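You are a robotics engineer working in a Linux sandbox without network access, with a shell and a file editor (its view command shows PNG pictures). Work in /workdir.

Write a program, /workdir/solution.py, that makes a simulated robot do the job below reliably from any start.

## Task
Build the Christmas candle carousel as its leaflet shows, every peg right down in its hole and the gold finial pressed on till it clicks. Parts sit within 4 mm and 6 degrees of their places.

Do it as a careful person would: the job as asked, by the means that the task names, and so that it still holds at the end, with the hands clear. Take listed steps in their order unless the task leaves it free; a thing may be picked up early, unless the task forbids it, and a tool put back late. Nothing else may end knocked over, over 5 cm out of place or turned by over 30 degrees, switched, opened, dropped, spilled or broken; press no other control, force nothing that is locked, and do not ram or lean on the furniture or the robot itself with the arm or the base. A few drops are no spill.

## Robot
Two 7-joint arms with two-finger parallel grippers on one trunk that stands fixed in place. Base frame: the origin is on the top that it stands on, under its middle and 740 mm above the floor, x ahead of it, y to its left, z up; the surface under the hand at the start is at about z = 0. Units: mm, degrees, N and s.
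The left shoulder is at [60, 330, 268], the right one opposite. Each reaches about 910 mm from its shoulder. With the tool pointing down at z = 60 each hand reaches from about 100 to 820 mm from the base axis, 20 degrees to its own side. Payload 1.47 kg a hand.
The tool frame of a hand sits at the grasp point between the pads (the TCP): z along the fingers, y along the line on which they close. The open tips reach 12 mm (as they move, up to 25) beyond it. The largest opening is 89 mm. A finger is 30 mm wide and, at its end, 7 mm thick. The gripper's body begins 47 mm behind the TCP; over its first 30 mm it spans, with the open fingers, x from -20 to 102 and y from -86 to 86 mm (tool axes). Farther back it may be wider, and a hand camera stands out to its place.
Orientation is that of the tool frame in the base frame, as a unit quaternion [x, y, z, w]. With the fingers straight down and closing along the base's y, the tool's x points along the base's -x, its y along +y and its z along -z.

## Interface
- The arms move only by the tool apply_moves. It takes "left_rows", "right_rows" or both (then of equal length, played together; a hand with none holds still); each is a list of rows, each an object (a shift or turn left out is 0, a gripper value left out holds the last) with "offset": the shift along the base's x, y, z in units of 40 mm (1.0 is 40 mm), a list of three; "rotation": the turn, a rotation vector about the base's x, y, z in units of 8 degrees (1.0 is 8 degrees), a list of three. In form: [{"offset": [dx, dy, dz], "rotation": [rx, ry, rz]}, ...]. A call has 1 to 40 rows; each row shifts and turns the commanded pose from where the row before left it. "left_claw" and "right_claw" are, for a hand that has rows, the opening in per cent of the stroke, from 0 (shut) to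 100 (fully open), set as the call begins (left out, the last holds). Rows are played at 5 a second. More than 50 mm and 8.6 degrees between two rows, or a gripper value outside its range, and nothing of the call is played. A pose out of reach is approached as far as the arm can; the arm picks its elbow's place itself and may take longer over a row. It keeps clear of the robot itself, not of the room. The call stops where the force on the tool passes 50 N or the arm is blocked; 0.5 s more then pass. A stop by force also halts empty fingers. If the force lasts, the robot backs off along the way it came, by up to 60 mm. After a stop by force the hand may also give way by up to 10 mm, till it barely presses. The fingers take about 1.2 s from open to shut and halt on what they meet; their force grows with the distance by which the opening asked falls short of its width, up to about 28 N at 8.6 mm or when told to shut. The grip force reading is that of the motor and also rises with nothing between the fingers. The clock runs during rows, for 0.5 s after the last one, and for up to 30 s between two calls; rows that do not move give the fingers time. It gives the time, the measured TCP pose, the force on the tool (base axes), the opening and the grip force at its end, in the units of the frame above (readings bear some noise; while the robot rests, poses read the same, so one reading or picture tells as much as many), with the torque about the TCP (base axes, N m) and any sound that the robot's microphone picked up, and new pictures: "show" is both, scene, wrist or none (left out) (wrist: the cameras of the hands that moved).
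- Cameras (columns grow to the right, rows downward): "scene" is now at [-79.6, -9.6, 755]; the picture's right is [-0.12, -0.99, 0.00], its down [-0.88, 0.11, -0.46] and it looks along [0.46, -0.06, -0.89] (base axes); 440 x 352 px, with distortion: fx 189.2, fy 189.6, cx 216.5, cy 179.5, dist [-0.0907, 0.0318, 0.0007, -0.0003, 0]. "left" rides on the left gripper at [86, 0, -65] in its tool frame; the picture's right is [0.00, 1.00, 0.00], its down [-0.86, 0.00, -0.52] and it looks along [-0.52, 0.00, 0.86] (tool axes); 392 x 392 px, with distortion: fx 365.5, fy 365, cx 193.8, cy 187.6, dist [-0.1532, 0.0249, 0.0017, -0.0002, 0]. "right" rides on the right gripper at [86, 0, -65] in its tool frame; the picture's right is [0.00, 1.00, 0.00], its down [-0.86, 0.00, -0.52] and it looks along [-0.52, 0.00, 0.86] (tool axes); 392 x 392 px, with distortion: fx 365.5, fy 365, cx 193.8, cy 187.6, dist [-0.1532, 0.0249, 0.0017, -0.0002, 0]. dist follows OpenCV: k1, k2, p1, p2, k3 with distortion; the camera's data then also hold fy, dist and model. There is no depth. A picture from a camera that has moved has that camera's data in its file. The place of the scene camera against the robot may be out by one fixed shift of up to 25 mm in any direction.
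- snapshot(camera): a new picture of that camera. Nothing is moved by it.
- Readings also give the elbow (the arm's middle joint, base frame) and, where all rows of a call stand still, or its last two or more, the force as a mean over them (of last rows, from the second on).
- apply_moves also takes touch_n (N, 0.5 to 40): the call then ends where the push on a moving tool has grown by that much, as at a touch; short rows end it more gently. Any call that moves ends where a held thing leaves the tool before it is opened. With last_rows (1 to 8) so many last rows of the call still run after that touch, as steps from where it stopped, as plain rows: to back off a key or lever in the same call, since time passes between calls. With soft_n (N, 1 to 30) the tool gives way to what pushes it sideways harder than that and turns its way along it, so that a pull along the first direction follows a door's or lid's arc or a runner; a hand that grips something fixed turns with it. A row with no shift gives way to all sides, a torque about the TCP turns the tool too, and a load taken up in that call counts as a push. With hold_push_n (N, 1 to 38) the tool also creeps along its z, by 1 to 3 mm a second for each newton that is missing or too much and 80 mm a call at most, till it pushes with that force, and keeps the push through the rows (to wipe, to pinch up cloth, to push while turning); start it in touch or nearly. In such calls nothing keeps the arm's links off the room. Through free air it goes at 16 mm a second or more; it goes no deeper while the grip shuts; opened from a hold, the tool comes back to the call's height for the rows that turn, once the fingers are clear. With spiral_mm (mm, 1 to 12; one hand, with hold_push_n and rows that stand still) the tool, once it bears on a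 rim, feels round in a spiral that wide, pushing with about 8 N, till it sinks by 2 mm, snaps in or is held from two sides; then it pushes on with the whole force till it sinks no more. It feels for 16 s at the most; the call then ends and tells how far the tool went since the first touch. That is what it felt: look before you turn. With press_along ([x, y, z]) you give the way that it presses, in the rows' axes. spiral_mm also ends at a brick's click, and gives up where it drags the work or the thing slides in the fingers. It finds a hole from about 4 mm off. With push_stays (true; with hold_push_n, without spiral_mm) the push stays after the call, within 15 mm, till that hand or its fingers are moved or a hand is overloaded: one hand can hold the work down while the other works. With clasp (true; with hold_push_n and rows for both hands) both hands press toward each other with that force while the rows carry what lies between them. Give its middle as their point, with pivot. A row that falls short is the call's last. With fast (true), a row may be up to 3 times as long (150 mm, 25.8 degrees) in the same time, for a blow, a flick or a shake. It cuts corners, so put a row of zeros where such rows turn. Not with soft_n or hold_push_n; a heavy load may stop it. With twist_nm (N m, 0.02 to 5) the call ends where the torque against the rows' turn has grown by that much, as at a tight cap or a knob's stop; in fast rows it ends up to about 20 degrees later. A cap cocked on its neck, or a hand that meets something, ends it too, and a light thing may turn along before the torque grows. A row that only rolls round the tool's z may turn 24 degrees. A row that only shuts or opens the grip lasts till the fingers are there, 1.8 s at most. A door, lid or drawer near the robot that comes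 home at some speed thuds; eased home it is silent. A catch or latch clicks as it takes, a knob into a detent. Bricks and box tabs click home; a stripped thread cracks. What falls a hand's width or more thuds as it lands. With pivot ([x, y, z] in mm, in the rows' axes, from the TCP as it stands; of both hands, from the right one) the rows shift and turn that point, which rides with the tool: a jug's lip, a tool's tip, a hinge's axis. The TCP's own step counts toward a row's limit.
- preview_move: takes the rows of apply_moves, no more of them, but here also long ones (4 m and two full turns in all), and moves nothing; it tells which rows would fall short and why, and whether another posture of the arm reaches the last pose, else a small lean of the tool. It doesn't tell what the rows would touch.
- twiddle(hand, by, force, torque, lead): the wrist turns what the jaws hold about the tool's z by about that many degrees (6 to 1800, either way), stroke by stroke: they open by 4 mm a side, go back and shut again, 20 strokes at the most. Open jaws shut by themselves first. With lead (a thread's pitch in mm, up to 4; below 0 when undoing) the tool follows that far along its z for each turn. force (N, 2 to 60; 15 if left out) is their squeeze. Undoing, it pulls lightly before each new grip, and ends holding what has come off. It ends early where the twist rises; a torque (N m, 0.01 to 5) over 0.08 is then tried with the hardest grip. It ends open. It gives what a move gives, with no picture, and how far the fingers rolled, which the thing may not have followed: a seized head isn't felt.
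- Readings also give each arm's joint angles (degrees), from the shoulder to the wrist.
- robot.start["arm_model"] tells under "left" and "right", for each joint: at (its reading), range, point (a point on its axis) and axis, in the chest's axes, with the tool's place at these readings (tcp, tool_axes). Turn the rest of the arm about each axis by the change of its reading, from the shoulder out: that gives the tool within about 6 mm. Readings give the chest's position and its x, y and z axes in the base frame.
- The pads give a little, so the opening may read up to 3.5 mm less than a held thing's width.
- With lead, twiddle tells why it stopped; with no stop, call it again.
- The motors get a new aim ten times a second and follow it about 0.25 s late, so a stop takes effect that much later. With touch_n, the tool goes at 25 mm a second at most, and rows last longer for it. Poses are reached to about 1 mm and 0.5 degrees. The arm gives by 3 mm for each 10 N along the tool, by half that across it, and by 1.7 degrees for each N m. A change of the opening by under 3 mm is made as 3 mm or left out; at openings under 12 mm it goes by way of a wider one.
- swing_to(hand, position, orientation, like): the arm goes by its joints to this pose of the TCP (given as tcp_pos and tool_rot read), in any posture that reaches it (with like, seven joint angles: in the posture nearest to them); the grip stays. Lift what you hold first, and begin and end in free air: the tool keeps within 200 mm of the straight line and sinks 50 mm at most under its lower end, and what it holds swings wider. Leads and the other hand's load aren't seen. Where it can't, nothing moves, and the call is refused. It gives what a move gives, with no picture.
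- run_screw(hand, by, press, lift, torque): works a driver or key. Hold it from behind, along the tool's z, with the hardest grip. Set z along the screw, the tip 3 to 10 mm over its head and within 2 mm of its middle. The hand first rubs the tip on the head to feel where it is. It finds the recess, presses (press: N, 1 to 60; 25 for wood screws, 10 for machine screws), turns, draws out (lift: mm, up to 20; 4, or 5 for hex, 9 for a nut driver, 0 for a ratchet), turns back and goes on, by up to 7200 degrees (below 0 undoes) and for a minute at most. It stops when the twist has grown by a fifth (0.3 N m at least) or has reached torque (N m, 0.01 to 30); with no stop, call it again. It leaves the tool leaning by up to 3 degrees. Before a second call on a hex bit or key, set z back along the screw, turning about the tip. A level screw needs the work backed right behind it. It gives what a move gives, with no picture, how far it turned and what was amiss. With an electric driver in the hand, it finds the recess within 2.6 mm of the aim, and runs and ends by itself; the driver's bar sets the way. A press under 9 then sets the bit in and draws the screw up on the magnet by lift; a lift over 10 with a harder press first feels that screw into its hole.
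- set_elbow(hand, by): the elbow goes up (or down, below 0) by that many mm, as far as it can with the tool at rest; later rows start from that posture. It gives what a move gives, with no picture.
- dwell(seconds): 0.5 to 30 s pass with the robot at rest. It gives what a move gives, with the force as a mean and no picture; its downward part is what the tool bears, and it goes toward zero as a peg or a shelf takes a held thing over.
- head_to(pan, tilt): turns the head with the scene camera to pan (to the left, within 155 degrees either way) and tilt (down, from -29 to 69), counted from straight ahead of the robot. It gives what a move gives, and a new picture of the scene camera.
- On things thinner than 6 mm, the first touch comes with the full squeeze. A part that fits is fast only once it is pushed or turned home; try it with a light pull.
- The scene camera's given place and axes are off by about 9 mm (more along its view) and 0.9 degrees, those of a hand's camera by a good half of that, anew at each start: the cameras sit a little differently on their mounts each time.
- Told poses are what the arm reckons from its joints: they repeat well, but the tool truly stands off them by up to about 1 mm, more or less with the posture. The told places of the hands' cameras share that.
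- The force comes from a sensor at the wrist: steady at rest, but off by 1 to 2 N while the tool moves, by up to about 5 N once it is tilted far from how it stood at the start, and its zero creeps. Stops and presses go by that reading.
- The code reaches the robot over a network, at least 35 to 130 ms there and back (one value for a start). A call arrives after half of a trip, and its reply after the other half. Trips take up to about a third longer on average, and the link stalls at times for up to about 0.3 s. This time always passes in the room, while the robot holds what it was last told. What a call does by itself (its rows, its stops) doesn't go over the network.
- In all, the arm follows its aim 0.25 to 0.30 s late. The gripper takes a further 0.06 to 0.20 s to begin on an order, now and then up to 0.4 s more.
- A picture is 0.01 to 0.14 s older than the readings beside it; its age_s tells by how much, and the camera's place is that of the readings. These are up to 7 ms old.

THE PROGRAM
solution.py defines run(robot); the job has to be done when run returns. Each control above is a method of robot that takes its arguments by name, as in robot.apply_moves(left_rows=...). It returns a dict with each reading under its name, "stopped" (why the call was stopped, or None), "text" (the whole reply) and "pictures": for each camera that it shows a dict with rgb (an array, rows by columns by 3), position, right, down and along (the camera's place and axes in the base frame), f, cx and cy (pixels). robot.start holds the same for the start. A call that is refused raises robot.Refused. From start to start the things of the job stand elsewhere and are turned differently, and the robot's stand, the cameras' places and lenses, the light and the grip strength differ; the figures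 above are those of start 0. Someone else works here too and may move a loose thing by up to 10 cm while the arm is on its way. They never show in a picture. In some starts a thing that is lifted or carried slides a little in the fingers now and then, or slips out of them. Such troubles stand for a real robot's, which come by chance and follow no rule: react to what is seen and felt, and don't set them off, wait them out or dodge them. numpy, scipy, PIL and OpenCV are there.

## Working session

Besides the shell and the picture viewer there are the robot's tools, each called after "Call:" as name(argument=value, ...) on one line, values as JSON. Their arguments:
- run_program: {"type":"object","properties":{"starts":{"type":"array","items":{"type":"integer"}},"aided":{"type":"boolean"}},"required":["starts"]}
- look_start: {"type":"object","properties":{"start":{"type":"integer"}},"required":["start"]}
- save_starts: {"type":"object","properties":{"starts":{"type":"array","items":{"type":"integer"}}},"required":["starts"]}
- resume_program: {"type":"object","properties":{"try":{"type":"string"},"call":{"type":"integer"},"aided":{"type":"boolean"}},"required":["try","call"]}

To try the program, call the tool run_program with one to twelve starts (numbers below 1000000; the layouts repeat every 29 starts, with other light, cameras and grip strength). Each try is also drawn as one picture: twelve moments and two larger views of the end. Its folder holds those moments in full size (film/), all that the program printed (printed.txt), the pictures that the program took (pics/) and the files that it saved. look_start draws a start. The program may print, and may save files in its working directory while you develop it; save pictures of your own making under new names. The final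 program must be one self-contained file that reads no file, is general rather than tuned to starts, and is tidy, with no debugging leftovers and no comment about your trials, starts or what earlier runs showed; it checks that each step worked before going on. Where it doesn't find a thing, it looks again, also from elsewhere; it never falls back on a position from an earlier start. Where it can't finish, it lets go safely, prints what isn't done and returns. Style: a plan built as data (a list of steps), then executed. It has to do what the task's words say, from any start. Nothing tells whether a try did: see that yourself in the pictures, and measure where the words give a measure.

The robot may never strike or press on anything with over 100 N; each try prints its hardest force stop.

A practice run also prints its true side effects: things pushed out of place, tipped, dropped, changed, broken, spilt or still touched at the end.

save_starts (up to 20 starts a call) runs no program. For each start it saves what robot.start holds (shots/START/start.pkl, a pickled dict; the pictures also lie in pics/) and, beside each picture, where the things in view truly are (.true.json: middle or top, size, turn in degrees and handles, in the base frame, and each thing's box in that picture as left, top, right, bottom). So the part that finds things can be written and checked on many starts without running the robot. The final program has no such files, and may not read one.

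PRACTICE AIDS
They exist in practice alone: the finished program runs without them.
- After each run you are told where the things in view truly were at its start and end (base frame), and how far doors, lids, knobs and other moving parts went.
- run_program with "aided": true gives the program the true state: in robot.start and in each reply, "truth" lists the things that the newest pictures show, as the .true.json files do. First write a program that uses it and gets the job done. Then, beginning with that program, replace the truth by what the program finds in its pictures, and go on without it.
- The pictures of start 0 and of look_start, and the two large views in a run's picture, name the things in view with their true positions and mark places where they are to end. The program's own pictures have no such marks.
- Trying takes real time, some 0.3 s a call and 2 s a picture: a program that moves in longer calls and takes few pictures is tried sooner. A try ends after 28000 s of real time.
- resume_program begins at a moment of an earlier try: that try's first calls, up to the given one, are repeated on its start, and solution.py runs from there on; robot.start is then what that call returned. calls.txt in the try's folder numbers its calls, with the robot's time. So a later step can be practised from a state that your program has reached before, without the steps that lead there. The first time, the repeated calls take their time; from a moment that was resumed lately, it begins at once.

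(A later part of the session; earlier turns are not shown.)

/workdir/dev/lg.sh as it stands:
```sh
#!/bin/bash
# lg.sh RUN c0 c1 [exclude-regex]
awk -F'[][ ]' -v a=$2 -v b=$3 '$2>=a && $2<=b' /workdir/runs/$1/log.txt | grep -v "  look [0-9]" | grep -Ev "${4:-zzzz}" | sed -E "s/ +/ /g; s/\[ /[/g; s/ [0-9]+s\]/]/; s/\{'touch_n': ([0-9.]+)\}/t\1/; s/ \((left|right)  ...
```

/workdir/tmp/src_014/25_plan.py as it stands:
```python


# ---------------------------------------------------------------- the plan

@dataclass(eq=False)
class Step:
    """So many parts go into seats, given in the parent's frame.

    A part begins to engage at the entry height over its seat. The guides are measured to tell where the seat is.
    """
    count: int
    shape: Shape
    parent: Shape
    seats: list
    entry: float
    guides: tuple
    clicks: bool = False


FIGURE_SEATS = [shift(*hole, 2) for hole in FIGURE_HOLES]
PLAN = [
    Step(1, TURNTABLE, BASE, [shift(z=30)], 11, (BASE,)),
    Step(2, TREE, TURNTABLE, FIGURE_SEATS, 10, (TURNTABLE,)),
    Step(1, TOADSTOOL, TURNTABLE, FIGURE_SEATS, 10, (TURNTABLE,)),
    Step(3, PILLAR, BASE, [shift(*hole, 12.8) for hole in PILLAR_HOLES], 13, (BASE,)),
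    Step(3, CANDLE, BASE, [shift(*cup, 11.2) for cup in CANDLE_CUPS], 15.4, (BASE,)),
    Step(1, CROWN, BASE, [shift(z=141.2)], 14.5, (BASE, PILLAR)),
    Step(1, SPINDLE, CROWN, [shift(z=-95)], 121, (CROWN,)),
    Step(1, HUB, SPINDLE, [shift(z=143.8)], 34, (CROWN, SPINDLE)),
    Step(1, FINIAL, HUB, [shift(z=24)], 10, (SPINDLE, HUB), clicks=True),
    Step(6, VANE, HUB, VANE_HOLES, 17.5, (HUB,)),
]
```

View /workdir/runs/021_start40/film.png

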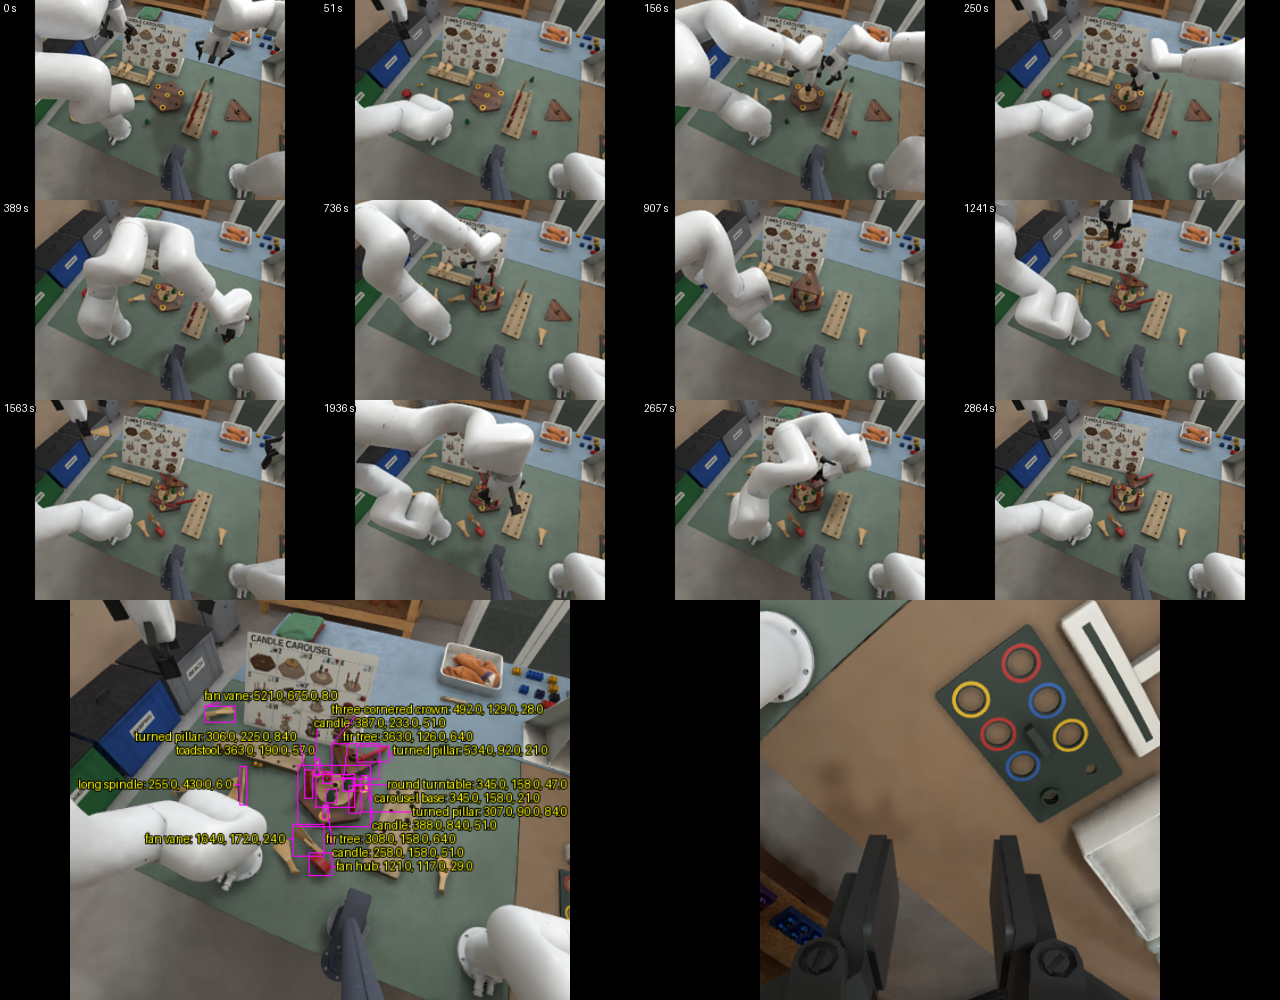

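```bash
cd /workdir && W=170 dev/lg.sh 021_start40 566 623; cat src/78_seating.py; cat dev/lk.py
```

```text
[566] . approach/go/travel/glide l [384.3 147.6 295.5] F [0.5 0.6 -0.6] w 12.0 
[567] . approach/look/look l [384.3 147.7 295.3] F [0.6 0.6 -0.3] w 12.0 {'show': 'wrist'} 
[567] refit hub [117] 0.53 d [1. -2. -0.6 0.6 0.5 -3.9] -> [350.6 159.6 189.3 31. 0.9 0.2]
[567] gauge vane [117] True 0.83 dgrip [-0.6 -0.8 1. 1.7 0.2 -0.2]
[567] measure vane [117] True 0.83 dgrip [-0.6 -0.8 1. 1.7 0.2 -0.2]
[568] . go/travel/glide l [386.8 141.3 295.8] F [1. 0.7 -0.6] w 12.0 
[569] . glide l [386.4 140.9 272.7] F [0.7 0.7 -0.3] w 12.0 t4 
[569] at [0.8 -0. 29.4 0.2 -0.1 -0.2] t4
[570] . post_onlooker/look l [386.4 140.9 272.9] F [0.5 0.8 -0.4] w 12.0 {'show': 'wrist'} 
[571] . post_onlooker/close_view/view_from/travel/swing r [244.7 37.8 444.2] F [-1.6 0.2 -0.1] w 88.5 
[572] . post_onlooker/close_view/view_from/travel/glide r [279.8 109.3 316.5] F [-1.5 0.4 0.2] w 88.5 
[573] . post_onlooker/close_view/view_from/look r [279.6 108. 316.4] F [-1.6 0. 0.3] w 88.5 {'show': 'wrist'} 
[573] refit hub [118, 119] 0.69 d [-0.2 0.4 0.6 -0.6 -1. -3. ] -> [350.4 159.9 189.9 28. 0.3 -0.7]
[573] gauge vane [118, 119] True 0.79 dgrip [0.7 0.1 -1.2 0.5 0.1 -0. ]
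[573] measure vane [118, 119] True 0.79 dgrip [0.7 0.1 -1.2 0.5 0.1 -0. ]
[574] . glide l [382.6 140.7 265.9] F [0.5 0.6 -0.3] w 12.0 
[574] at [-0.2 -0.2 22.2 0.3 -0.3 0.1] {}
[575] . push_in/settle l [383.6 141.1 263.5] F [0.4 0.7 -0.1] w 12.0 
[576] . push_in/settle l [382.9 140.7 263.4] F [0.3 0.7 -0.3] w 12.0 
[577] . push_in/settle l [382.6 141.9 263.4] F [0.5 0.6 -0.2] w 12.0 
[577] at [-0.3 1. 19.8 -0.1 0.1 -0.5] {}
[578] . push_in/glide l [382.6 140.8 254.7] F [0.8 0.6 -0.2] w 12.0 t2.5 
[578] at [-0.2 -0.2 11. 0.1 -0.4 0.2] t2.5
[579] . push_in/glide l [383.4 140.6 243.5] F [0.6 0.7 0.3] w 12.0 t3 STOP row 8
[579] at [0.4 -0.4 -0.1 -0.1 0.2 0.1] touch t3
[580] . release/let_go/set_opening l [383.4 140.6 243.5] F [0.6 0.7 0. ] w 22.0 {'left_claw': 24.719101123595507} 
[581] . release/glide l [397.9 133.9 306.3] F [0.9 0.7 -0.4] w 22.0 
[582] . release/look/look l [398. 133.9 306. ] F [0.8 0.8 -0.4] w 22.0 {'show': 'wrist'} 
[583] . release/look/look r [279.6 108. 316.5] F [-1.6 0. 0.2] w 88.5 {'show': 'wrist'} 
[583] refit hub [120, 121] 0.66 d [-0.4 -0.2 0.2 2.2 1.4 0.3] -> [350.1 159.7 190.1 28.3 0.5 1.9]
[583] refit vane [120, 121] 0.9 d [0.5 0. 0.1 -0.9 0.8 0.3] -> [369.1 148.2 214.1 -31.4 4.2 -0.7]
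[583] SEATED vane [0.4, 0.3, 0.1, -1.2, 0.3, 0.2] 0.9 yaw -4.4 parent yaw -4.7
[583] === advance setting 6 x vane on the hub real 1615 cpu 184
[583] choose vane [382.4 472.1 26.3 1.4 -0.9 0.3] firm-direct 1.0 s -> ('left', 'cost', 2.0, 'grasp', [15.0, 0.0, 26.4, 0.0, 0.0, 180.0], 'take', [-178.6, 0.9, -0.3], 'le
[584] . take/get_hold/park/travel/glide r [244.3 39.4 444.7] F [-1.6 0.3 0. ] w 88.5 
[585] . take/get_hold/park/travel/swing r [264. -483.4 440.2] F [0. 0.1 0.3] w 88.5 
[586] . take/get_hold/open/set_opening l [398. 133.9 306. ] F [0.9 0.9 -0.5] w 30.0 {'left_claw': 33.70786516853933} 
[587] . take/get_hold/go/travel/swing l [395.6 472.2 117.6] F [0.5 0.8 -0.3] w 30.0 
[588] . take/get_hold/last_look/look l [396.1 472.2 117.6] F [0.5 0.7 -0.3] w 30.0 {'show': 'wrist'} 
[588] refit vane rack [122] 0.89 d [0.1 0. -0.1 -0. -0. -0. ] -> [406.3 446.1 -0.1 1.8 -0. -0. ]
[588] refit vane [122] 0.92 d [-0.5 0.2 -0.3 -0.1 1.6 0.2] -> [382. 472.5 25.8 1.6 0.8 0.2]
[589] . take/get_hold/shut_on/glide l [398.6 471.9 106.5] F [0.5 0.9 -0.1] w 30.0 
[590] . take/get_hold/shut_on/glide l [397. 473. 65.1] F [0.6 0.7 -0.2] w 30.0 t4 
[591] . take/get_hold/shut_on/glide l [397.7 473.4 51.9] F [0.8 0.7 -0.1] w 30.0 t3 
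[592] . take/get_hold/shut_on/set_opening l [397.6 473.4 51.8] F [1. 0.7 -0.2] w 12.0 {'left_claw': 0.0} 
[593] . take/glide l [398.3 473.5 72.5] F [0.7 0.7 -0.5] w 12.0 
[594] . take/glide l [397.6 473.2 104.8] F [0.6 0.9 -0.4] w 12.0 
[595] . approach/go/travel/swing l [383.8 173.9 332.8] F [0.6 0.7 -0.4] w 12.0 
[596] . approach/go/travel/glide l [383.7 174.9 292.3] F [0.6 1. -0.1] w 12.0 
[597] . approach/look/look l [383.8 174.9 292.6] F [0.6 0.9 -0.2] w 12.0 {'show': 'wrist'} 
[597] refit hub [123] 0.7 d [-0. -1.2 -1.2 -1.3 0.3 0.7] -> [350. 158.5 189. 29. 1.4 0.9]
[597] gauge vane [123] True 0.8 dgrip [0.4 -0.1 -1.6 -0.8 -0.4 0.2]
[597] measure vane [123] True 0.8 dgrip [0.4 -0.1 -1.6 -0.8 -0.4 0.2]
[598] . go/travel/glide l [385. 175.5 289.5] F [0.6 1. -0.5] w 12.0 
[599] . glide l [383.3 174.9 265.8] F [0.3 0.7 -0.6] w 12.0 t4 
[599] at [0.6 -0.4 28.9 0.1 0.3 0.3] t4
[600] . post_onlooker/look l [383.4 174.8 266.2] F [0.6 0.8 -0.4] w 12.0 {'show': 'wrist'} 
[601] . post_onlooker/close_view/view_from/travel/swing r [480.6 -295.2 371.5] F [-0.8 0.1 -0.2] w 88.5 
[602] . post_onlooker/close_view/view_from/travel/swing r [331.8 79.7 314.8] F [-1.5 -0.2 0. ] w 88.5 
[603] . post_onlooker/close_view/view_from/look r [332.2 79.4 315. ] F [-1.4 -0.2 -0.1] w 88.5 {'show': 'wrist'} 
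[603] refit hub [124, 125] 0.66 d [-0. 0.3 0.8 -0.6 0.3 0.2] -> [350. 158.8 189.7 29.2 1.9 0.5]
[603] gauge vane [124, 125] True 0.75 dgrip [0.4 -0.5 -0.3 0.3 1.3 -0.1]
[603] measure vane [124, 125] True 0.75 dgrip [0.4 -0.5 -0.3 0.3 1.3 -0.1]
[604] . glide l [383.1 176.6 259. ] F [0.6 0.6 -0.3] w 12.0 
[604] at [0. 0.6 22.2 -0.2 0.1 0.1] {}
[605] . push_in/settle l [384.3 176. 256.8] F [0.7 0.8 -0.3] w 12.0 
[606] . push_in/settle l [383.1 175.5 256.9] F [0.8 0.8 -0.4] w 12.0 
[607] . push_in/settle l [384.4 176. 256.1] F [0.7 0.7 -0.3] w 12.0 
[607] at [1.4 0.3 19.2 0.5 -0.2 0.1] {}
[608] . push_in/glide l [383.1 175.9 247.9] F [0.5 0.8 -0.4] w 12.0 t2.5 
[608] at [0.1 -0.1 11.1 -0.2 -0.1 0.1] t2.5
[609] . push_in/glide l [383.4 176. 241.3] F [0.9 1. -1.5] w 12.0 t3 STOP row 6
[609] at [0.4 0. 4.5 -0.1 -0.1 0.1] touch t3
[610] . push_in/glide l [383.6 176.2 240. ] F [1.4 1.3 -0.4] w 12.0 t7 STOP row 5
[610] at [0.6 0.2 3.2 -0.4 -0.3 -0.3] touch t7
[611] . glide l [383.4 176. 260.1] F [1. 0.9 -1.6] w 12.0 
[611] at [0.2 0.1 23.4 -0. 0.2 -0.2] {}
[612] . look/look l [383.3 176. 260. ] F [1. 0.9 -1.5] w 12.0 {'show': 'wrist'} 
[613] . look/look r [332.3 79.4 315. ] F [-1.4 -0.2 -0.1] w 88.5 {'show': 'wrist'} 
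[613] refit hub [126, 127] False d [0. 0. 0. 0. 0. 0.] -> [350. 158.8 189.7 29.2 1.9 0.5]
[613] refit hub [126, 127] False d [0. 0. 0. 0. 0. 0.] -> [350. 158.8 189.7 29.2 1.9 0.5]
[613] gauge vane [126, 127] True 0.72 dgrip [0.8 -0.6 -2.9 0.7 -5.1 0.8]
[613] measure vane [126, 127] False 0.72 dgrip [0.8 -0.6 -2.9 0.7 -5.1 0.8]
[613] TROUBLE Trouble("the carousel isn't as it was") at ['advance', 'add_part', 'fit_in', 'insert']
[614] . recover/withdraw/glide l [382.9 176.4 289.4] F [0.6 0.8 -1.7] w 12.0 t8 
[615] . recover/audit/look_at_carousel/park/travel/glide l [381.8 175.7 329.3] F [0.8 0.8 -1.7] w 12.0 
[616] . recover/audit/look_at_carousel/park/travel/swing l [264.6 483.2 440. ] F [0.6 0.8 -1. ] w 12.0 
[616] SOUND {'heard': 'pop, thud, thud, thud'} recover/audit/look_at_carousel/park/travel/swing
[617] . recover/audit/look_at_carousel/view_from/travel/glide r [206.6 186.8 340.2] F [-0.3 -0.2 -0.3] w 88.5 
[618] . recover/audit/look_at_carousel/view_from/look r [206.7 186.6 340.3] F [-0.3 -0.1 -0.2] w 88.5 {'show': 'wrist'} 
[619] . recover/audit/look_at_carousel/view_from/travel/glide r [255.1 -3.9 309.9] F [-0.4 -0.4 0.1] w 88.5 
[620] . recover/audit/look_at_carousel/view_from/look r [254.9 -3.4 309.9] F [-0.8 -0.1 0.1] w 88.5 {'show': 'wrist'} 
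[621] . recover/audit/look_at_carousel/view_from/travel/swing r [354.6 -10.1 357.9] F [-0.5 -0.2 -0.2] w 88.5 
[622] . recover/audit/look_at_carousel/view_from/travel/swing r [471. 10.7 311.2] F [-0.4 -0.1 -0.2] w 88.5 
[623] . recover/audit/look_at_carousel/view_from/look r [470.9 10.7 311.3] F [-0.4 -0.2 -0.2] w 88.5 {'show': 'wrist'} 
[623] refit base [128, 129, 130] 0.58 d [1. 0.9 0.3 0.1 -0.1 -0.8] -> [350. 159.7 -0.2 32.2 -0. 0. ]
[623] refit turntable [128, 129, 130] 0.77 d [-0.7 0.5 0.2 -0.1 -0. 0.7] -> [349.4 160.1 29.8 32.7 0.2 -0.1]
[623] refit hub [128, 129, 130] False d [0. 0. 0. 0. -0. -0.] -> [350.8 159.2 190. 28.4 1.8 0.5]
[623] FALLEN ['pillar', 'pillar', 'pillar', 'crown', 'hub', 'vane', 'finial'] [128, 129, 130]
[623] forget pillar [428.6 161.8 12.6 32.2 0.2 -0.2]
[623] forget pillar [313.8 90.9 12.4 32.2 -0.7 -0.1]
[623] forget pillar [308.4 225.7 12.5 32.2 0.2 -0.2]
[623] forget crown [350.3 159.5 141.3 32.3 -0.2 0.2]
[623] forget hub [350.8 159.2 190. 28.4 1.8 0.5]
[623] forget vane [369.4 148.4 214.1 -31.6 3.4 -1.3]
[623] forget finial [351.5 159.4 214. 28.4 1.8 0.5]
[623] forget pillar [428.6 161.8 12.6 32.2 0.2 -0.2]


# ---------------------------------------------------------------- seating a part

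HOVER = 35.0
# How far beside the measured place a part is tried, go by go.
SEARCH_RADII = (0, 0, 0, 0.8, 0, 0.8, 1.2, 1.5, 1.8, 2.0)


def sits_right(part):
    """Whether the part is straight and right down in its hole; the finial may still wait for its press."""
    off = inv(in_its_hole(part)) @ part.pose
    return norm(off[:3, 3]) < (5.5 if part.shape is FINIAL else 3.5) and angle_between(off[:3, 2], UP) < 5.5


class Seating:
    """Sets the part in a hand into its seat, with the other hand's camera looking on."""

    def __init__(self, crew, transfer, step):
        self.crew, self.bench, self.transfer, self.step = crew, crew.bench, transfer, step
        self.arm, self.part, self.lookers = transfer.arm, transfer.thing, [transfer.arm]
        self.parent, = self.bench.built(step.parent)
        self.guides = self.bench.built(*step.guides)
        self.hole = inv(self.parent.pose) @ transfer.goal

    @property
    def seat(self):
        return self.parent.pose @ self.hole

    @property
    def height(self):
        return (inv(self.seat) @ self.part.pose)[2, 3]

    @property
    def stops(self):
        return [self.tool_at(self.step.entry + HOVER), self.tool_at(0), self.tool_at(0) @ shift(z=-BACK_OFF)]

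    def tool_at(self, height):
        return self.seat @ shift(z=height) @ inv(self.arm.grip)

    def look(self):
        return [arm.look() for arm in self.lookers]

    def approach(self):
        """Brings the part over its seat. Tells whether it still sits in the hand as was planned."""
        self.crew.open(self.arm.other)
        self.crew.go(self.arm, self.stops)
        self.measure(self.look())
        return max(apart(self.transfer.grasp.frame, inv(self.arm.grip))) < 7

    def insert(self):
        """Measures and tries, till the part is right down in its hole."""
        arm, entry = self.arm, self.step.entry
        self.crew.go(arm, self.stops)
        arm.glide(self.tool_at(entry + 12), 5, touch_n=4)
        views = []
        for attempt, radius in enumerate(SEARCH_RADII):
            views = self.look() if attempt % 4 else self.post_onlooker(views[1:])
            before = self.tool_at(entry)
            if not self.measure(views) or self.bench.fallen(views):
                raise Trouble("the carousel isn't as it was")
            distance, angle = apart(before, self.tool_at(entry))
            arm.glide(self.tool_at(entry + 5), 4)
            if angle < 4 and distance < 5 or attempt > 1:
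                if self.push_in(shift(*polar(radius, 137.5 * attempt))):
                    return
                arm.glide(shift(z=entry + 5 - self.height) @ arm.tool, 4)
        arm.tried.append(self.tool_at(0))
        raise Trouble(f"the {self.part.shape.name} won't go in")

    def post_onlooker(self, earlier):
        """Takes the other hand to where it sees what this one and the earlier views don't. Gives the views of both."""
        arm = self.arm
        path = self.crew.space(arm, other_postures=[REST]).followed(arm.joints, self.stops[1:])
        swept = [arm.joints] if path is None else [arm.joints, *path]
        views = [arm.look()]
        views += self.crew.close_view(arm.other, self.part, views + earlier, self.guides, swept, (230, 270, 320))
        self.lookers = [arm, arm.other][:len(views)]
        return views

    def measure(self, views):
        """Finds where the guides are, and how the part sits in the hand. Tells whether the views show the guides."""
        there = self.bench.register(self.guides, views)
        self.crew.gauge(self.arm, views)
        return there

    def push_in(self, aside):
        """Lowers the part gently, shifted by so much. Tells whether it has gone all the way down."""
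        arm, entry, short = self.arm, self.step.entry, self.transfer.short
        arm.settle(aside @ self.tool_at(entry + 2))
        arm.glide(aside @ self.tool_at(max(entry - 7, short)), 1, touch_n=2.5)
        if self.height > entry - 3:
            return False
        for force in (3, 7):
            if self.height > short + 1:
                arm.glide(aside @ self.tool_at(short or -force), 2, touch_n=force)
        return self.height < short + (5.5 if self.part.shape is FINIAL else 2.5)

    def release(self):
        """Lets go, backs off and checks that the part has stayed in its seat."""
        arm, part = self.arm, self.part
        arm.let_go(self.transfer.leave_clearance)
        part.pose, part.home = nearest_twin(part.shape, self.seat, self.parent.pose), self.parent
        arm.glide(arm.tool @ shift(z=-BACK_OFF), 6)
        views = self.look()
        self.bench.register(self.guides, views)
        if not self.bench.refit(part, views, ANY_PLAY) or not sits_right(part) or self.bench.fallen(views):
            raise Trouble(f"the carousel looks wrong after setting the {part.shape.name}")
# lk.py run [shape name|-] n n n ... : draws looks with the model as it stood at the next look
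from common import *
R=Run(sys.argv[1]); name=sys.argv[2]; ims=[]; ns=list(map(int,sys.argv[3:]))
raw=name.endswith('!'); name=name.rstrip('!')
for n in ns:
    v=R.view(n); T=v.b.bench.things
    if len(T)<3: T=mkthings(R.states[0])
    if name=='-': ims.append(draw(v,[] if raw else T,380,crop=False))
    else:
        t=min([t for t in T if t.shape.name==name],key=lambda t:norm(v.pixels(t.centre)-v.middle))
        ims.append(draw(v,[t],380,others=T,pad=25,more=T,raw=raw))
show(ims,min(4,len(ims)),ns)
```

```bash
cd /workdir/dev && python3 lk.py 021_start40 '-!' 120 121 124 125 126 127 128 129
```

```text
(no output)
```

View /workdir/tmp/a.png

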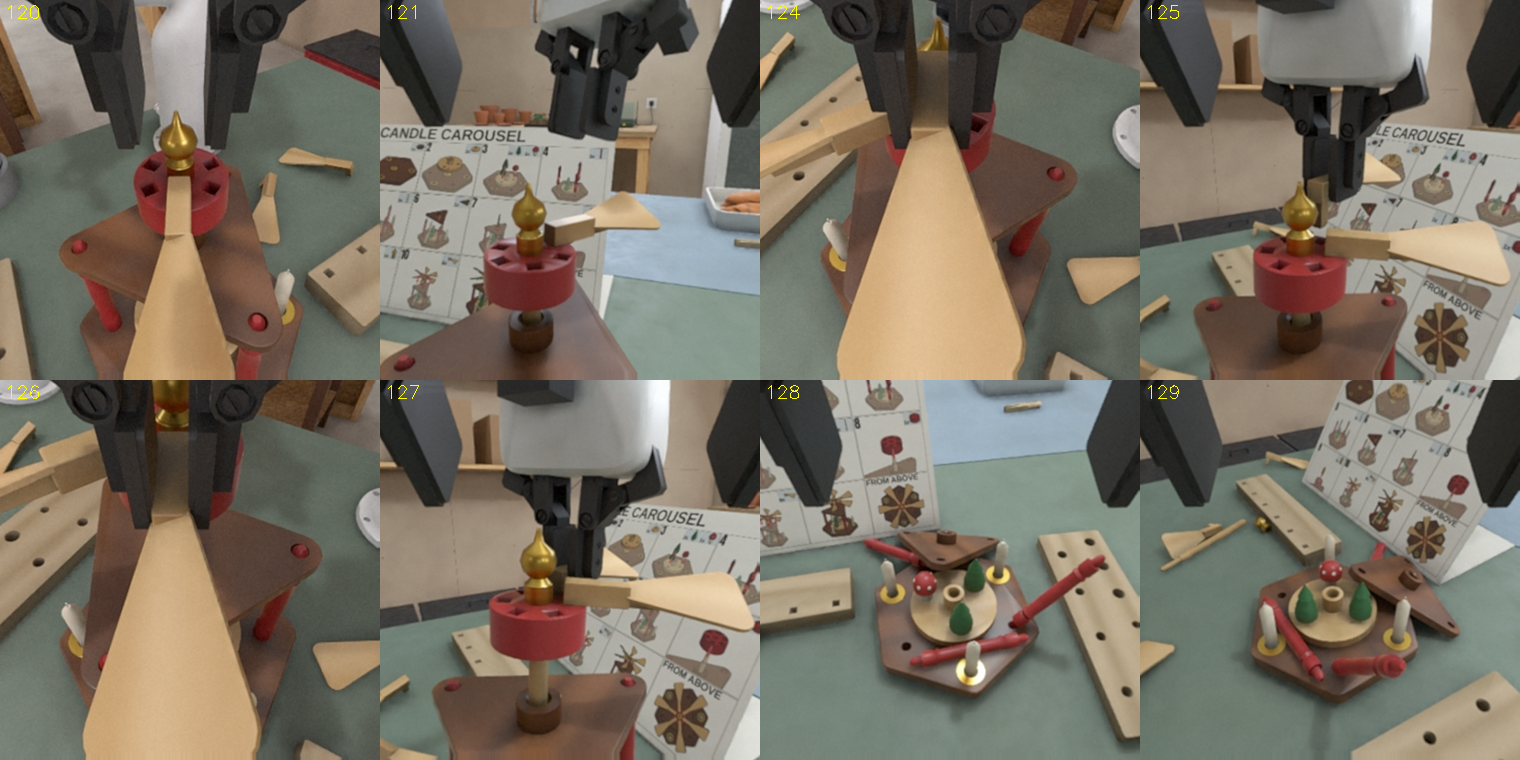

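```bash
cd /workdir && cat src/25_plan.py src/80_builder.py
```

```text
# ---------------------------------------------------------------- the plan

@dataclass(eq=False)
class Clear:
    """Parts that the carousel would hem in, once it is that wide, are laid farther off."""
    shapes: tuple
    radius: float

    def __str__(self):
        return "clearing the ground round the base"


@dataclass(eq=False)
class Insert:
    """So many parts go into seats, given in the parent's frame.

    A part begins to engage at the entry height over its seat. The guides are measured to tell where the seat is.
    """
    count: int
    shape: Shape
    parent: Shape
    seats: list
    entry: float
    guides: tuple

    def __str__(self):
        return f"setting {self.count} x {self.shape.name} on the {self.parent.name}"


@dataclass(eq=False)
class Press:
    """The part is pressed down till it clicks."""
    shape: Shape

    def __str__(self):
        return f"pressing the {self.shape.name} home"


@dataclass(eq=False)
class Turn:
    """A part that turns freely is turned, by a part that sits in it, till it is that well in line with the base."""
    shape: Shape
    handles: tuple
    within: float

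    def __str__(self):
        return f"lining up the {self.shape.name}"


FIGURE_SEATS = [shift(*hole, 2) for hole in FIGURE_HOLES]
PLAN = [
    Insert(1, TURNTABLE, BASE, [shift(z=30)], entry=11, guides=(BASE,)),
    Insert(2, TREE, TURNTABLE, FIGURE_SEATS, entry=10, guides=(TURNTABLE,)),
    Insert(1, TOADSTOOL, TURNTABLE, FIGURE_SEATS, entry=10, guides=(TURNTABLE,)),
    Turn(TURNTABLE, handles=(TOADSTOOL, TREE), within=2.5),
    Clear((HUB, FINIAL), radius=95),
    Clear((VANE,), radius=125),
    Insert(3, PILLAR, BASE, [shift(*hole, 12.8) for hole in PILLAR_HOLES], entry=13, guides=(BASE,)),
    Insert(3, CANDLE, BASE, [shift(*cup, 11.2) for cup in CANDLE_CUPS], entry=15.4, guides=(BASE,)),
    Insert(1, CROWN, BASE, [shift(z=141.2)], entry=14.5, guides=(BASE, PILLAR)),
    Insert(1, SPINDLE, CROWN, [shift(z=-95)], entry=121, guides=(CROWN,)),
    Insert(1, HUB, SPINDLE, [shift(z=143.8)], entry=34, guides=(CROWN, SPINDLE)),
    Insert(1, FINIAL, HUB, [shift(z=24)], entry=10, guides=(SPINDLE, HUB)),
    Press(FINIAL),
    Insert(6, VANE, HUB, VANE_HOLES, entry=17.5, guides=(HUB,)),
    Turn(HUB, handles=(FINIAL,), within=1.6),
]
INSERTS = [step for step in PLAN if isinstance(step, Insert)]
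PARTS = [step.shape for step in INSERTS]


# ---------------------------------------------------------------- building

PATIENCE = 16
# Roll and pitch in which a vane may be laid down, with a cost. From the cheap ones it comes to rest with its peg down.
VANE_LAYS = {(-28, 12): 0, (-15, 11): 0.3, (0, 8): 0.8, (20, 4): 2, (35, 1): 3, (-82, -6): 12, (-100, -6): 13, (150, 0): 16}
# Nearly shut, the fingers straddle the finial's spike and bear on its ball.
PRESS_OPENING = 8.0
PRESS_TOOLS = np.array([turn("z", spin) @ shift(z=36 + fingertip(PRESS_OPENING)) @ DOWN for spin in range(0, 360, 30)])


class Builder:
    """Carries out the steps of a plan."""

    def __init__(self, robot, plan):
        self.plan, self.bench = plan, Bench()
        self.crew = Crew(robot, self.bench)
        self.troubles = (Trouble, robot.Refused)
        self.actions = {Clear: self.clear, Insert: self.add_part, Press: self.press_home, Turn: self.line_up}
        self.inspected, self.clicked, self.passed, self.goes = {}, set(), set(), Counter()
        self.surveys = self.pushes = 0
        self.at_carousel = self.finished = False

    def left_of(self, step):
        if isinstance(step, Insert):
            return step.count - len(self.bench.built(step.shape))
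        if isinstance(step, Press):
            return self.clicked.isdisjoint(self.bench.built(step.shape))
        return step not in self.passed

    def build(self):
        """Works till the carousel has been seen complete, or till many goes in a row have added nothing to it."""
        chore, fewest, idle = self.crew.rise, np.inf, 0
        while not self.finished and idle < PATIENCE:
            try:
                chore()
                chore, idle = self.proceed, idle + 1
            except self.troubles as trouble:
                print(trouble)
                chore, idle = self.recover, idle + (chore == self.recover)
            left = sum(self.left_of(step) for step in self.plan)
            if left < fewest:
                fewest, idle = left, 0
                for arm in self.crew.arms:
                    arm.tried.clear()

    def proceed(self):
        """Goes on with the first step that isn't done. Clearing and lining up don't hold up the rest for long."""
        steps = [step for step in self.plan
                 if self.left_of(step) and not (isinstance(step, (Clear, Turn)) and self.goes[step] >= 6)]
        if not self.crew.surveyed:
            self.crew.first_survey()
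        elif steps:
            self.advance(steps[0])
        else:
            self.finished = self.audit()

    def advance(self, step):
        """Does the next thing that the step needs, once nothing else is in a hand or lies loose on the carousel."""
        wanted = step.shape if isinstance(step, Insert) else None
        strays = [thing for thing in self.crew.held or self.bench.strays() if thing.shape is not wanted]
        self.goes[step] += 1
        if strays:
            self.put_aside(strays[0])
        else:
            self.actions[type(step)](step)

    def clear(self, step):
        base, = self.bench.of(BASE)
        room, parts = Thing(envelope(step.radius), base.pose), self.bench.of(*PARTS)
        spaces = [self.crew.space(arm, parts, [REST], [room]) for arm in self.crew.arms]
        for thing in self.bench.loose(*step.shapes):
            if norm(thing.centre - base.centre) < 300 and not any(can_take(space, thing, 50) for space in spaces):
                self.make_sure_of(thing)
                if self.relay(thing, turning_grasps) or self.relay(thing, makeshift_grasps):
                    return
        self.passed.add(step)

    def add_part(self, step):
        """Takes a part and seats it, or lays it down so that it can be taken better."""
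        things = self.crew.held or self.parts(step.shape)
        if self.crew.held and self.pushes >= 2 and self.relay(things[0], turning_grasps):
            return
        for (to_seat, to_turn), thing in product([(firm_grasps, turning_grasps), (makeshift_grasps,) * 2], things):
            self.make_sure_of(thing)
            if self.fit_in(thing, step, to_seat) or self.turn_over(thing) or self.relay(thing, to_turn):
                return
        if not self.crew.held:
            self.relocate(thing)
        self.put_aside(*self.crew.held or self.bench.neighbours(thing))

    def recover(self):
        """Brings the hands into free air, looks for what has been dropped, and checks what may have been jolted."""
        dropped = [arm.lost for arm in self.crew.arms if arm.lost]
        for thing in dropped:
            self.bench.write_off(thing)
        for arm in sorted(self.crew.arms, key=lambda one: bool(one.held)):
            arm.lost = None
            with suppress(*self.troubles):
                self.crew.withdraw(arm)
        for thing in dropped:
            self.relocate(thing)
        if self.at_carousel:
            self.at_carousel = False
            self.audit()

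    def leave(self):
        """Lays down what is still in a hand, and takes the arms to their rests."""
        for _ in range(3):
            with suppress(*self.troubles):
                for arm in self.crew.arms:
                    self.crew.withdraw(arm)
                for thing in self.crew.held:
                    self.put_aside(thing)
                return self.crew.park(*self.crew.arms)

    # ------------------------------------------------------------ choosing

    def parts(self, shape):
        """The loose parts of a shape. First come those that lie on something, then those that stand in a holder."""
        if not self.bench.loose(shape):
            self.look_again()
        if not self.bench.loose(shape):
            raise Trouble(f"no {shape.name} is to be seen")
        return sorted(self.bench.loose(shape),
                      key=lambda one: -one.merit - (0.3 if one.home else 0.6 if one.cloud[:, 2].min() > 10 else 0))

    def make_sure_of(self, thing):
        """Has a close look at a part that lies or is in doubt, before a grasp is chosen for it."""
        doubtful = thing.merit < SURE or not thing.home and thing.pose[2, 2] < 0.99
        if doubtful and thing not in self.inspected and thing not in self.crew.held:
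            there, self.inspected[thing] = self.crew.inspect(thing)
            if not there:
                self.relocate(thing)
                raise Trouble(f"the {thing.shape.name} wasn't where it had been")

    def choose(self, thing, goals, above, grasps):
        """The best transfer of the thing to one of the goals, by the hand that holds it or else by either; or None."""
        holders, best = [arm for arm in self.crew.arms if arm.held], None
        choice = [Grasp(inv(arm.grip), arm.opening, 0) for arm in holders] or grasps(thing)
        shorts = (0, 2.5, 5) if thing.shape in (TREE, TOADSTOOL) or holders else (0,)
        for arm in (holders or self.crew.arms) if choice and goals else ():
            space = self.crew.space(arm, [thing], [REST])
            best = best_transfer(space, thing, choice, goals, above, shorts, best.cost if best else np.inf) or best
        return best

    def free_spots(self, thing):
        """The three places on the mat with the most room for a thing. Tall things need a wider berth."""
        points = np.vstack([other.cloud for other in self.bench.obstacles + self.bench.reserved if other is not thing])
        spots = np.array([spot for spot in product(range(120, 520, 20), range(-520, 600, 20))
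                          if -400 < spot[1] - self.bench.middle < 470], float)
        room = np.minimum(cKDTree(points[:, :2]).query(spots)[0], thing.shape.radius + 60)
        room += np.minimum(cKDTree(points[points[:, 2] > 70, :2]).query(spots)[0], 200) / 4
        room -= norm(spots - thing.centre[:2], axis=1) / 50
        for _ in range(3):
            yield spots[room.argmax()]
            room[norm(spots - spots[room.argmax()], axis=1) < 100] = -np.inf

    def free_places(self, thing, anyhow=False):
        """Poses on the mat in which the thing may be laid down, each after a cost for how well it can be taken again."""
        shape, goals = thing.shape, []
        spaces = [self.crew.space(arm, [thing], [REST], self.bench.reserved) for arm in self.crew.arms]
        lays = [(3 * k, rest, rest) for k, rest in enumerate(rests(shape))]
        if shape is VANE:
            lays = [(cost, turn("y", pitch) @ turn("x", roll), rests(VANE)[0]) for (roll, pitch), cost in VANE_LAYS.items()]
        if anyhow:
            lays.append((25, pose(axes=thing.pose[:3, :3]), rests(shape)[-1]))
        for (rank, spot), yaw, (cost, attitude, rest) in product(enumerate(self.free_spots(thing)), range(0, 360, 30), lays):
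            place, laid = shift(*spot) @ turn("z", yaw), shape.standing(attitude)
            resting = Thing(shape, place @ rest)
            if spaces[0].gap(resting.cloud) > 15:
                cost += rank + min(10, *(unhandiness(space, resting) for space in spaces))
                goals.append((cost, place @ shift(*-moved(laid, shape.centre)[:2]) @ laid))
        return goals

    # ------------------------------------------------------------ looking again

    def look_again(self):
        self.surveys += 1
        self.crew.survey((40, -40, 0)[self.surveys % 3])

    def relocate(self, thing):
        """Looks for a thing that isn't where it was, first round that place and then everywhere."""
        self.bench.forget(thing)
        self.bench.review(self.crew.look_round(thing.centre), self.crew.held, SURE)
        if self.bench.missing(thing.shape):
            self.bench.write_off(thing)
            self.look_again()

    def find_anew(self, thing):
        """Looks how a thing has come to rest."""
        _, views = self.crew.inspect(thing)
        self.bench.forget(thing)
        before = self.bench.of(thing.shape)
        self.bench.search(thing.shape, views, SURE)
        self.inspected.update({new: views for new in self.bench.of(thing.shape) if new not in before})
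        if self.bench.of(thing.shape) == before:
            self.relocate(thing)

    def audit(self):
        """Looks the carousel over, and looks for the parts that have fallen out of it. Tells whether none has."""
        base, = self.bench.of(BASE)
        views = self.crew.look_at_carousel()
        if not self.bench.register(self.bench.built(BASE, *ROTORS), views):
            self.bench.follow_base(base, self.crew.look_round(base.centre))
        fallen = self.bench.fallen(views)
        for part in fallen:
            self.bench.write_off(part)
        for part in fallen:
            if self.bench.missing(part.shape):
                self.relocate(part)
        for crown in self.bench.built(CROWN):
            if len(self.bench.built(PILLAR)) < 3 and not self.bench.riders(crown):
                crown.home = None
        return not fallen

    # ------------------------------------------------------------ taking and laying down

    def take(self, transfer, lift):
        arm = transfer.arm
        if not arm.held:
            self.get_hold(transfer, lift)
            self.note_held(arm, transfer.thing, transfer.grasp)
            arm.glide(shift(z=20) @ arm.tool, 4)
            arm.glide(shift(z=lift - 20) @ arm.tool, 15)

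    def note_held(self, arm, thing, grasp):
        thing.home, arm.held, arm.grip, self.pushes = None, thing, inv(grasp.frame), 0

    def get_hold(self, transfer, lift):
        arm, thing, grasp = transfer.arm, transfer.thing, transfer.grasp
        tool = thing.pose @ grasp.frame
        arm.tried.append(tool)
        self.crew.park(arm.other)
        self.crew.open(arm, min(STROKE, grasp.width + 2 * transfer.take_clearance))
        self.crew.go(arm, [tool @ shift(z=-BACK_OFF), tool, shift(z=lift) @ tool])
        self.last_look(arm, thing)
        self.shut_on(arm, thing, grasp)

    def shut_on(self, arm, thing, grasp):
        """Feels its way to the grasp from just before it, and checks that the fingers shut on the thing."""
        tool, opening = thing.pose @ grasp.frame, arm.opening
        arm.glide(tool @ shift(z=-BACK_OFF + 10), 10)
        touched = arm.glide(tool @ shift(z=-12), 5, touch_n=4) or arm.glide(tool, 3, touch_n=3)
        reached = apart(arm.tool, tool)[0] < (2.5 if touched else 5)
        if touched:
            arm.glide(arm.tool @ shift(z=-1.6))
        if reached:
            arm.set_opening(0)
        if not reached or not -6 < arm.opening - grasp.width < 3:
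            arm.set_opening(opening)
            arm.glide(tool @ shift(z=-BACK_OFF), 8)
            thing.merit = LIKELY
            raise Trouble(f"the fingers didn't {'shut on' if reached else 'get round'} the {thing.shape.name}")

    def turn_over(self, thing):
        """Takes a vane by its peg and passes it to the other hand. Tells whether there was a way to."""
        if thing.shape is not VANE:
            return False
        if not self.crew.held:
            transfer = self.choose(thing, [(0, shift(z=20 + HOVER) @ thing.pose)], 20 + HOVER, peg_grasps)
            if transfer:
                self.take(transfer, 20 + HOVER)
                self.turn_over(thing)
            return bool(transfer)
        hands = Handover(self.crew)
        grasp = hands.meet()
        if grasp:
            self.shut_on(hands.taker, thing, grasp)
            hands.giver.let_go(6)
            self.note_held(hands.taker, thing, grasp)
            hands.giver.glide(hands.giver.tool @ shift(z=-BACK_OFF), 6)
        return bool(grasp)

    def last_look(self, arm, thing):
        """Measures a thing with the hand that is about to take it."""
        planned, view, earlier = thing.pose, arm.look(), self.inspected.pop(thing, [])
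        if self.bench.in_sight(thing, [view]):
            if not self.crew.confirm(thing, [view]):
                self.relocate(thing)
                raise Trouble(f"the {thing.shape.name} wasn't where it had been")
            if max(apart(planned, thing.pose)) > 9:
                thing.merit = LIKELY
                raise Trouble(f"the {thing.shape.name} has shifted")
            if earlier:
                self.bench.align([thing], earlier)
                self.crew.confirm(thing, [view] + earlier)

    def lay_down(self, transfer):
        arm, thing = transfer.arm, transfer.thing
        tool = transfer.goal @ inv(arm.grip)
        self.crew.go(arm, [shift(z=20 + HOVER) @ tool, tool, tool @ shift(z=-BACK_OFF)])
        if not arm.glide(shift(z=12) @ tool, 5, touch_n=4):
            arm.glide(shift(z=transfer.short) @ tool, 2, touch_n=1.5)
        arm.let_go(transfer.leave_clearance)
        arm.glide(arm.tool @ shift(z=-BACK_OFF), 6)
        self.find_anew(thing)

    def relay(self, thing, grasps, anyhow=False):
        """Moves the thing to a free place on the mat. Tells whether there was a way to."""
        transfer = self.choose(thing, self.free_places(thing, anyhow), 20 + HOVER, grasps)
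        if transfer:
            self.take(transfer, 20 + HOVER)
            self.lay_down(transfer)
        return bool(transfer)

    def put_aside(self, *things):
        """Gets one of the things out of the way, the first that can be taken."""
        for grasps, thing in product((turning_grasps, makeshift_grasps), things):
            self.make_sure_of(thing)
            if self.relay(thing, grasps, anyhow=True):
                return
        self.look_again()
        raise Trouble("no hand has room for the next move")

    # ------------------------------------------------------------ work on the carousel

    def fit_in(self, thing, step, grasps):
        """Takes the thing to a free seat, and sets it in if it hasn't slid on the way. Tells whether there was a way."""
        parent, = self.bench.built(step.parent)
        seats = [(0, parent.pose @ seat @ turn("z", spin))
                 for seat in self.bench.free_seats(step) for spin in range(0, 360, step.shape.period or 15)]
        transfer = self.choose(thing, seats, step.entry + HOVER, grasps)
        if transfer:
            self.take(transfer, step.entry + HOVER)
            seating, clicks = Seating(self.crew, transfer, step), transfer.arm.clicks
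            if seating.approach():
                self.at_carousel, self.pushes = True, self.pushes + 1
                seating.insert()
                if transfer.arm.clicks > clicks:
                    self.clicked.add(thing)
                seating.release()
                self.at_carousel = False
        return bool(transfer)

    def line_up(self, step):
        """Takes hold of a part that sits in the one to be turned, and leads it round."""
        rotor, = self.bench.built(step.shape)
        if max(apart(rotor.pose, self.bench.lined_up(rotor))) < step.within:
            return self.passed.add(step)
        transfers = [self.choose(handle, [(0, handle.pose)], 10, firm_grasps) for handle in self.bench.built(*step.handles)]
        if not any(transfers):
            raise Trouble(f"no hand can get at the {rotor.shape.name}")
        transfer = min(filter(None, transfers), key=lambda one: one.cost)
        arm, self.at_carousel = transfer.arm, True
        self.get_hold(transfer, 10)
        try:
            for _ in range(3):
                seen = self.bench.register([rotor], [arm.look()])
                distance, angle = apart(rotor.pose, self.bench.lined_up(rotor))
                if not seen or distance > 5 or max(distance, angle) < 0.6 * step.within:
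                    break
                arm.glide(self.bench.lined_up(rotor) @ inv(rotor.pose) @ arm.tool, 1.5, touch_n=3)
        finally:
            arm.let_go(transfer.take_clearance)
        arm.glide(arm.tool @ shift(z=-BACK_OFF), 6)
        self.at_carousel = not self.bench.register([rotor], [arm.look()])
        if self.at_carousel:
            raise Trouble(f"the {rotor.shape.name} isn't as it was")
        if abs(self.bench.twist(rotor)) < step.within:
            self.passed.add(step)

    def press_home(self, step):
        """Presses a part that sits on its seat down from above, till it clicks."""
        part, = self.bench.built(step.shape)
        ways = [(awkwardness(arm, tool, PRESS_OPENING) + apart(arm.tool, tool)[1] / 180, arm, tool)
                for arm in self.crew.arms for tool in part.pose @ PRESS_TOOLS]
        for _, arm, tool in sorted(ways, key=lambda way: way[0]):
            stops = [shift(z=BACK_OFF) @ tool, tool]
            if self.crew.space(arm, [part], [REST]).postures(stops):
                break
        else:
            raise Trouble(f"no hand can get over the {part.shape.name}")
        arm.tried.append(tool)
        self.crew.open(arm, PRESS_OPENING)
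        self.crew.go(arm, stops)
        self.bench.refit(part, [arm.look()], (1.5, 1.5, 0.3, 0.3, 0.3, 0.01))
        tool = pose((part.pose @ PRESS_TOOLS[0])[:3, 3], tool[:3, :3])
        arm.glide(shift(z=18) @ tool, 8)
        arm.settle(shift(z=15) @ tool, 0.6)
        arm.glide(shift(z=-4) @ tool, 2, touch_n=3)
        self.at_carousel = True
        if apart(arm.tool, tool)[0] < 5 and arm.press(41):
            self.clicked.add(part)
        arm.glide(stops[0], 6)
        if part not in self.clicked:
            raise Trouble(f"the {part.shape.name} didn't click")
        self.at_carousel = False


def run(robot):
    builder = Builder(robot, PLAN)
    builder.build()
    builder.leave()
    undone = [str(step) for step in PLAN if builder.left_of(step)] + ["the last check"] * (not builder.finished)
    print("not done: " + ", ".join(undone) if undone else "the carousel is built")
```

```bash
cd /workdir && cat src/60_arm.py
```

```text
# ---------------------------------------------------------------- an arm

class Trouble(Exception):
    """Something went otherwise than planned; the step may be tried anew."""


# Balls that cover the links: link, place from the shoulder with all joints at zero, and radius.
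BALLS = np.array(sorted({(link, x, side * y, z, radius) for side in (-1, 1) for link, x, y, z, radius in [
    (0, 0, 0, 0, 62), (1, 0, 48, 0, 58), (1, 0, 36, 90, 62), (1, 0, 0, 170, 60), (2, 20, 0, 235, 58),
    (3, 52, 0, 293, 58), (3, 52, 48, 293, 54), (3, 15, 44, 365, 56), (3, -25, 25, 435, 56), (4, -25, 0, 500, 50),
    (4, -25, 0, 565, 62), (5, -25, 0, 635, 78), (5, -101, 0, 625, 50), (5, -101, 0, 690, 50), (6, -101, 0, 745, 50)]}))
LINK, RADIUS = BALLS[:, 0], BALLS[:, 4]
LONG_STRIDE, SHORT_STRIDE = (70, 60, 80, 80, 100, 80, 170), (15, 15, 20, 20, 25, 20, 45)
REST = np.array([5.0, -42.0, -21.0, 113.0, -15.0, 107.0, -67.0])


class Arm:
    """One arm with its gripper and camera. The readings are shared with the other arm."""

    def __init__(self, robot, readings, hand):
        self.robot, self.readings, self.hand = robot, readings, hand
        self.chain = Chain(readings["arm_model"][hand], np.array(readings["chest position"]))
        self.shoulder = self.chain.points[0]
        upright = inv(self.chain.links(np.zeros(7))[LINK])
        self.ball_places = upright @ np.c_[BALLS[:, 1:4] + self.shoulder, np.ones(len(BALLS))][:, :, None]
        self.mount, self.clicks, self.tried = np.eye(4), 0, []
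        self.other = self.tint = self.held = self.grip = self.lost = None

    @property
    def tool(self):
        axes = Rotation.from_quat(self.readings[f"{self.hand}_tool_rot"]).as_matrix()
        return pose(self.readings[f"{self.hand}_tcp_pos"], axes)

    @property
    def joints(self):
        return np.array(self.readings[f"{self.hand}_joint angles"], float)

    @property
    def opening(self):
        return float(np.clip(self.readings[f"{self.hand}_gripper_width"], 0, STROKE))

    @property
    def force(self):
        return np.array(self.readings[f"{self.hand}_force"], float)

    @property
    def resting(self):
        return np.abs(self.joints - REST).max() < 8

    def balls(self, postures):
        return (self.chain.links(postures)[..., LINK, :, :] @ self.ball_places)[..., :3, 0]

    def call(self, control, **arguments):
        reply = dict(getattr(self.robot, control)(**arguments))
        self.readings.update(reply)
        self.clicks += any(word in str(reply.get("heard")) for word in ("snap", "click"))
        parted = "left the tool" in (reply["stopped"] or "")
        if self.held:
            self.held.pose = self.tool @ self.grip
            if parted or self.opening < 2:
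                self.lost, self.held = self.held, None
                raise Trouble(f"the {self.lost.shape.name} slipped out of the {self.hand} hand")
        elif parted:
            reply["stopped"] = None
        return reply

    def rows(self, steps):
        return {f"{self.hand}_rows": [{"offset": (step[:3] / 40).tolist(), "rotation": (step[3:] / 8).tolist()}
                                      for step in np.array(steps, float)]}

    def reaches(self, *stops):
        """Whether the robot's own control would take the tool straight through these poses."""
        steps = [difference(start, end) for start, end in zip((self.tool, *stops), stops)]
        return "every row is in reach" in self.robot.preview_move(**self.rows(steps))["text"]

    def play(self, steps, opening=None, **options):
        """Plays shifts and turns, each as one row."""
        if opening is not None:
            options[f"{self.hand}_claw"] = float(np.clip(100 * opening / STROKE, 0, 100))
        reply = self.call("apply_moves", **self.rows(steps), **options)
        if reply["stopped"] and not ("touch_n" in options and "as much as was asked" in reply["stopped"]):
            raise Trouble(f"the {self.hand} arm {reply['stopped']}")
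        return reply

    def glide(self, target, step=40.0, **options):
        """Goes straight to the pose, by so many mm a row. Tells whether a touch ended the move."""
        for _ in range(2):
            poses = [self.tool] + line(self.tool, target, step, min(8.0, step))
            steps = [difference(start, end) for start, end in zip(poses, poses[1:])]
            if any(self.play(steps[k:k + 40], **options)["stopped"] for k in range(0, len(steps), 40)):
                return True
            distance, angle = apart(self.tool, target)
            if distance < 10 and angle < 4:
                return False
        raise Trouble(f"the {self.hand} arm fell short by {distance:.0f} mm and {angle:.0f} degrees")

    def press(self, most):
        """Presses straight down, a little harder each time, up to that force. Tells whether something has clicked."""
        start, zero, clicks, total = self.tool, self.force[2], self.clicks, np.zeros(6)
        while self.clicks == clicks and self.force[2] - zero < most and total[2] > -45:
            step = 0.6 * difference(self.tool, start)
            step[2] = -2.0
            self.play([step])
            total += step
        self.play([-total / 4] * 4)
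        return self.clicks > clicks

    def settle(self, target, within=0.3):
        """Corrects the last fraction of a mm. Each correction rides on a hop, as the arm ignores tiny moves."""
        hop = np.array([0, 0, 2.6, 0, 0, 0])
        for gain in (0.8, 0.5, 0.4):
            miss = difference(self.tool, target)
            foot = (target - self.tool) @ (self.grip if self.held else np.eye(4))[:, 3]
            if norm(foot[:2]) < within and abs(foot[2]) < 1 and norm(miss[3:]) < 0.6:
                return
            self.play([gain * miss + hop, -hop])

    def swing(self, posture, stride=LONG_STRIDE):
        """Goes to a posture by the joints, in stages that are short enough to keep to the planned way.

        Where a stage is refused, the arm takes shorter ones, and at last feels its way straight on.
        """
        stages = int(np.ceil((np.abs(posture - self.joints) / stride).max()))
        for stage in np.linspace(self.joints, posture, stages + 1)[1:]:
            tool = self.chain.tool_at(stage)
            try:
                stopped = self.call("swing_to", hand=self.hand, position=tool[:3, 3].tolist(), like=stage.tolist(),
                                    orientation=Rotation.from_matrix(tool[:3, :3]).as_quat().tolist())["stopped"]
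            except self.robot.Refused:
                stopped = self.glide(tool, touch_n=7) if stride == SHORT_STRIDE else self.swing(stage, SHORT_STRIDE)
            if stopped:
                raise Trouble(f"the {self.hand} arm was stopped on its way")

    def travel(self, way):
        """Glides to the poses and swings to the postures of a way."""
        for leg in way:
            if leg.ndim == 1:
                self.swing(leg)
            elif max(apart(self.tool, leg)) > 2:
                self.glide(leg)

    def set_opening(self, opening):
        if abs(opening - self.opening) > 1.5:
            self.play([np.zeros(6)], opening)

    def let_go(self, clearance):
        self.held = None
        self.set_opening(min(STROKE, self.opening + 2 * clearance))

    def in_front(self, tool):
        return [Thing(fingers(round(self.opening)), tool), Thing(gripper(round(self.other.opening)), self.other.tool)]

    def camera_at(self, tool):
        return Camera(tool @ CAMERA, self.mount, self.in_front(tool))

    def look(self):
        picture = self.play([np.zeros(6)], show="wrist")["pictures"][self.hand]
        view = View(picture, self.mount, self.in_front(self.tool), self.tint)
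        self.tint = view.tint
        return view
```

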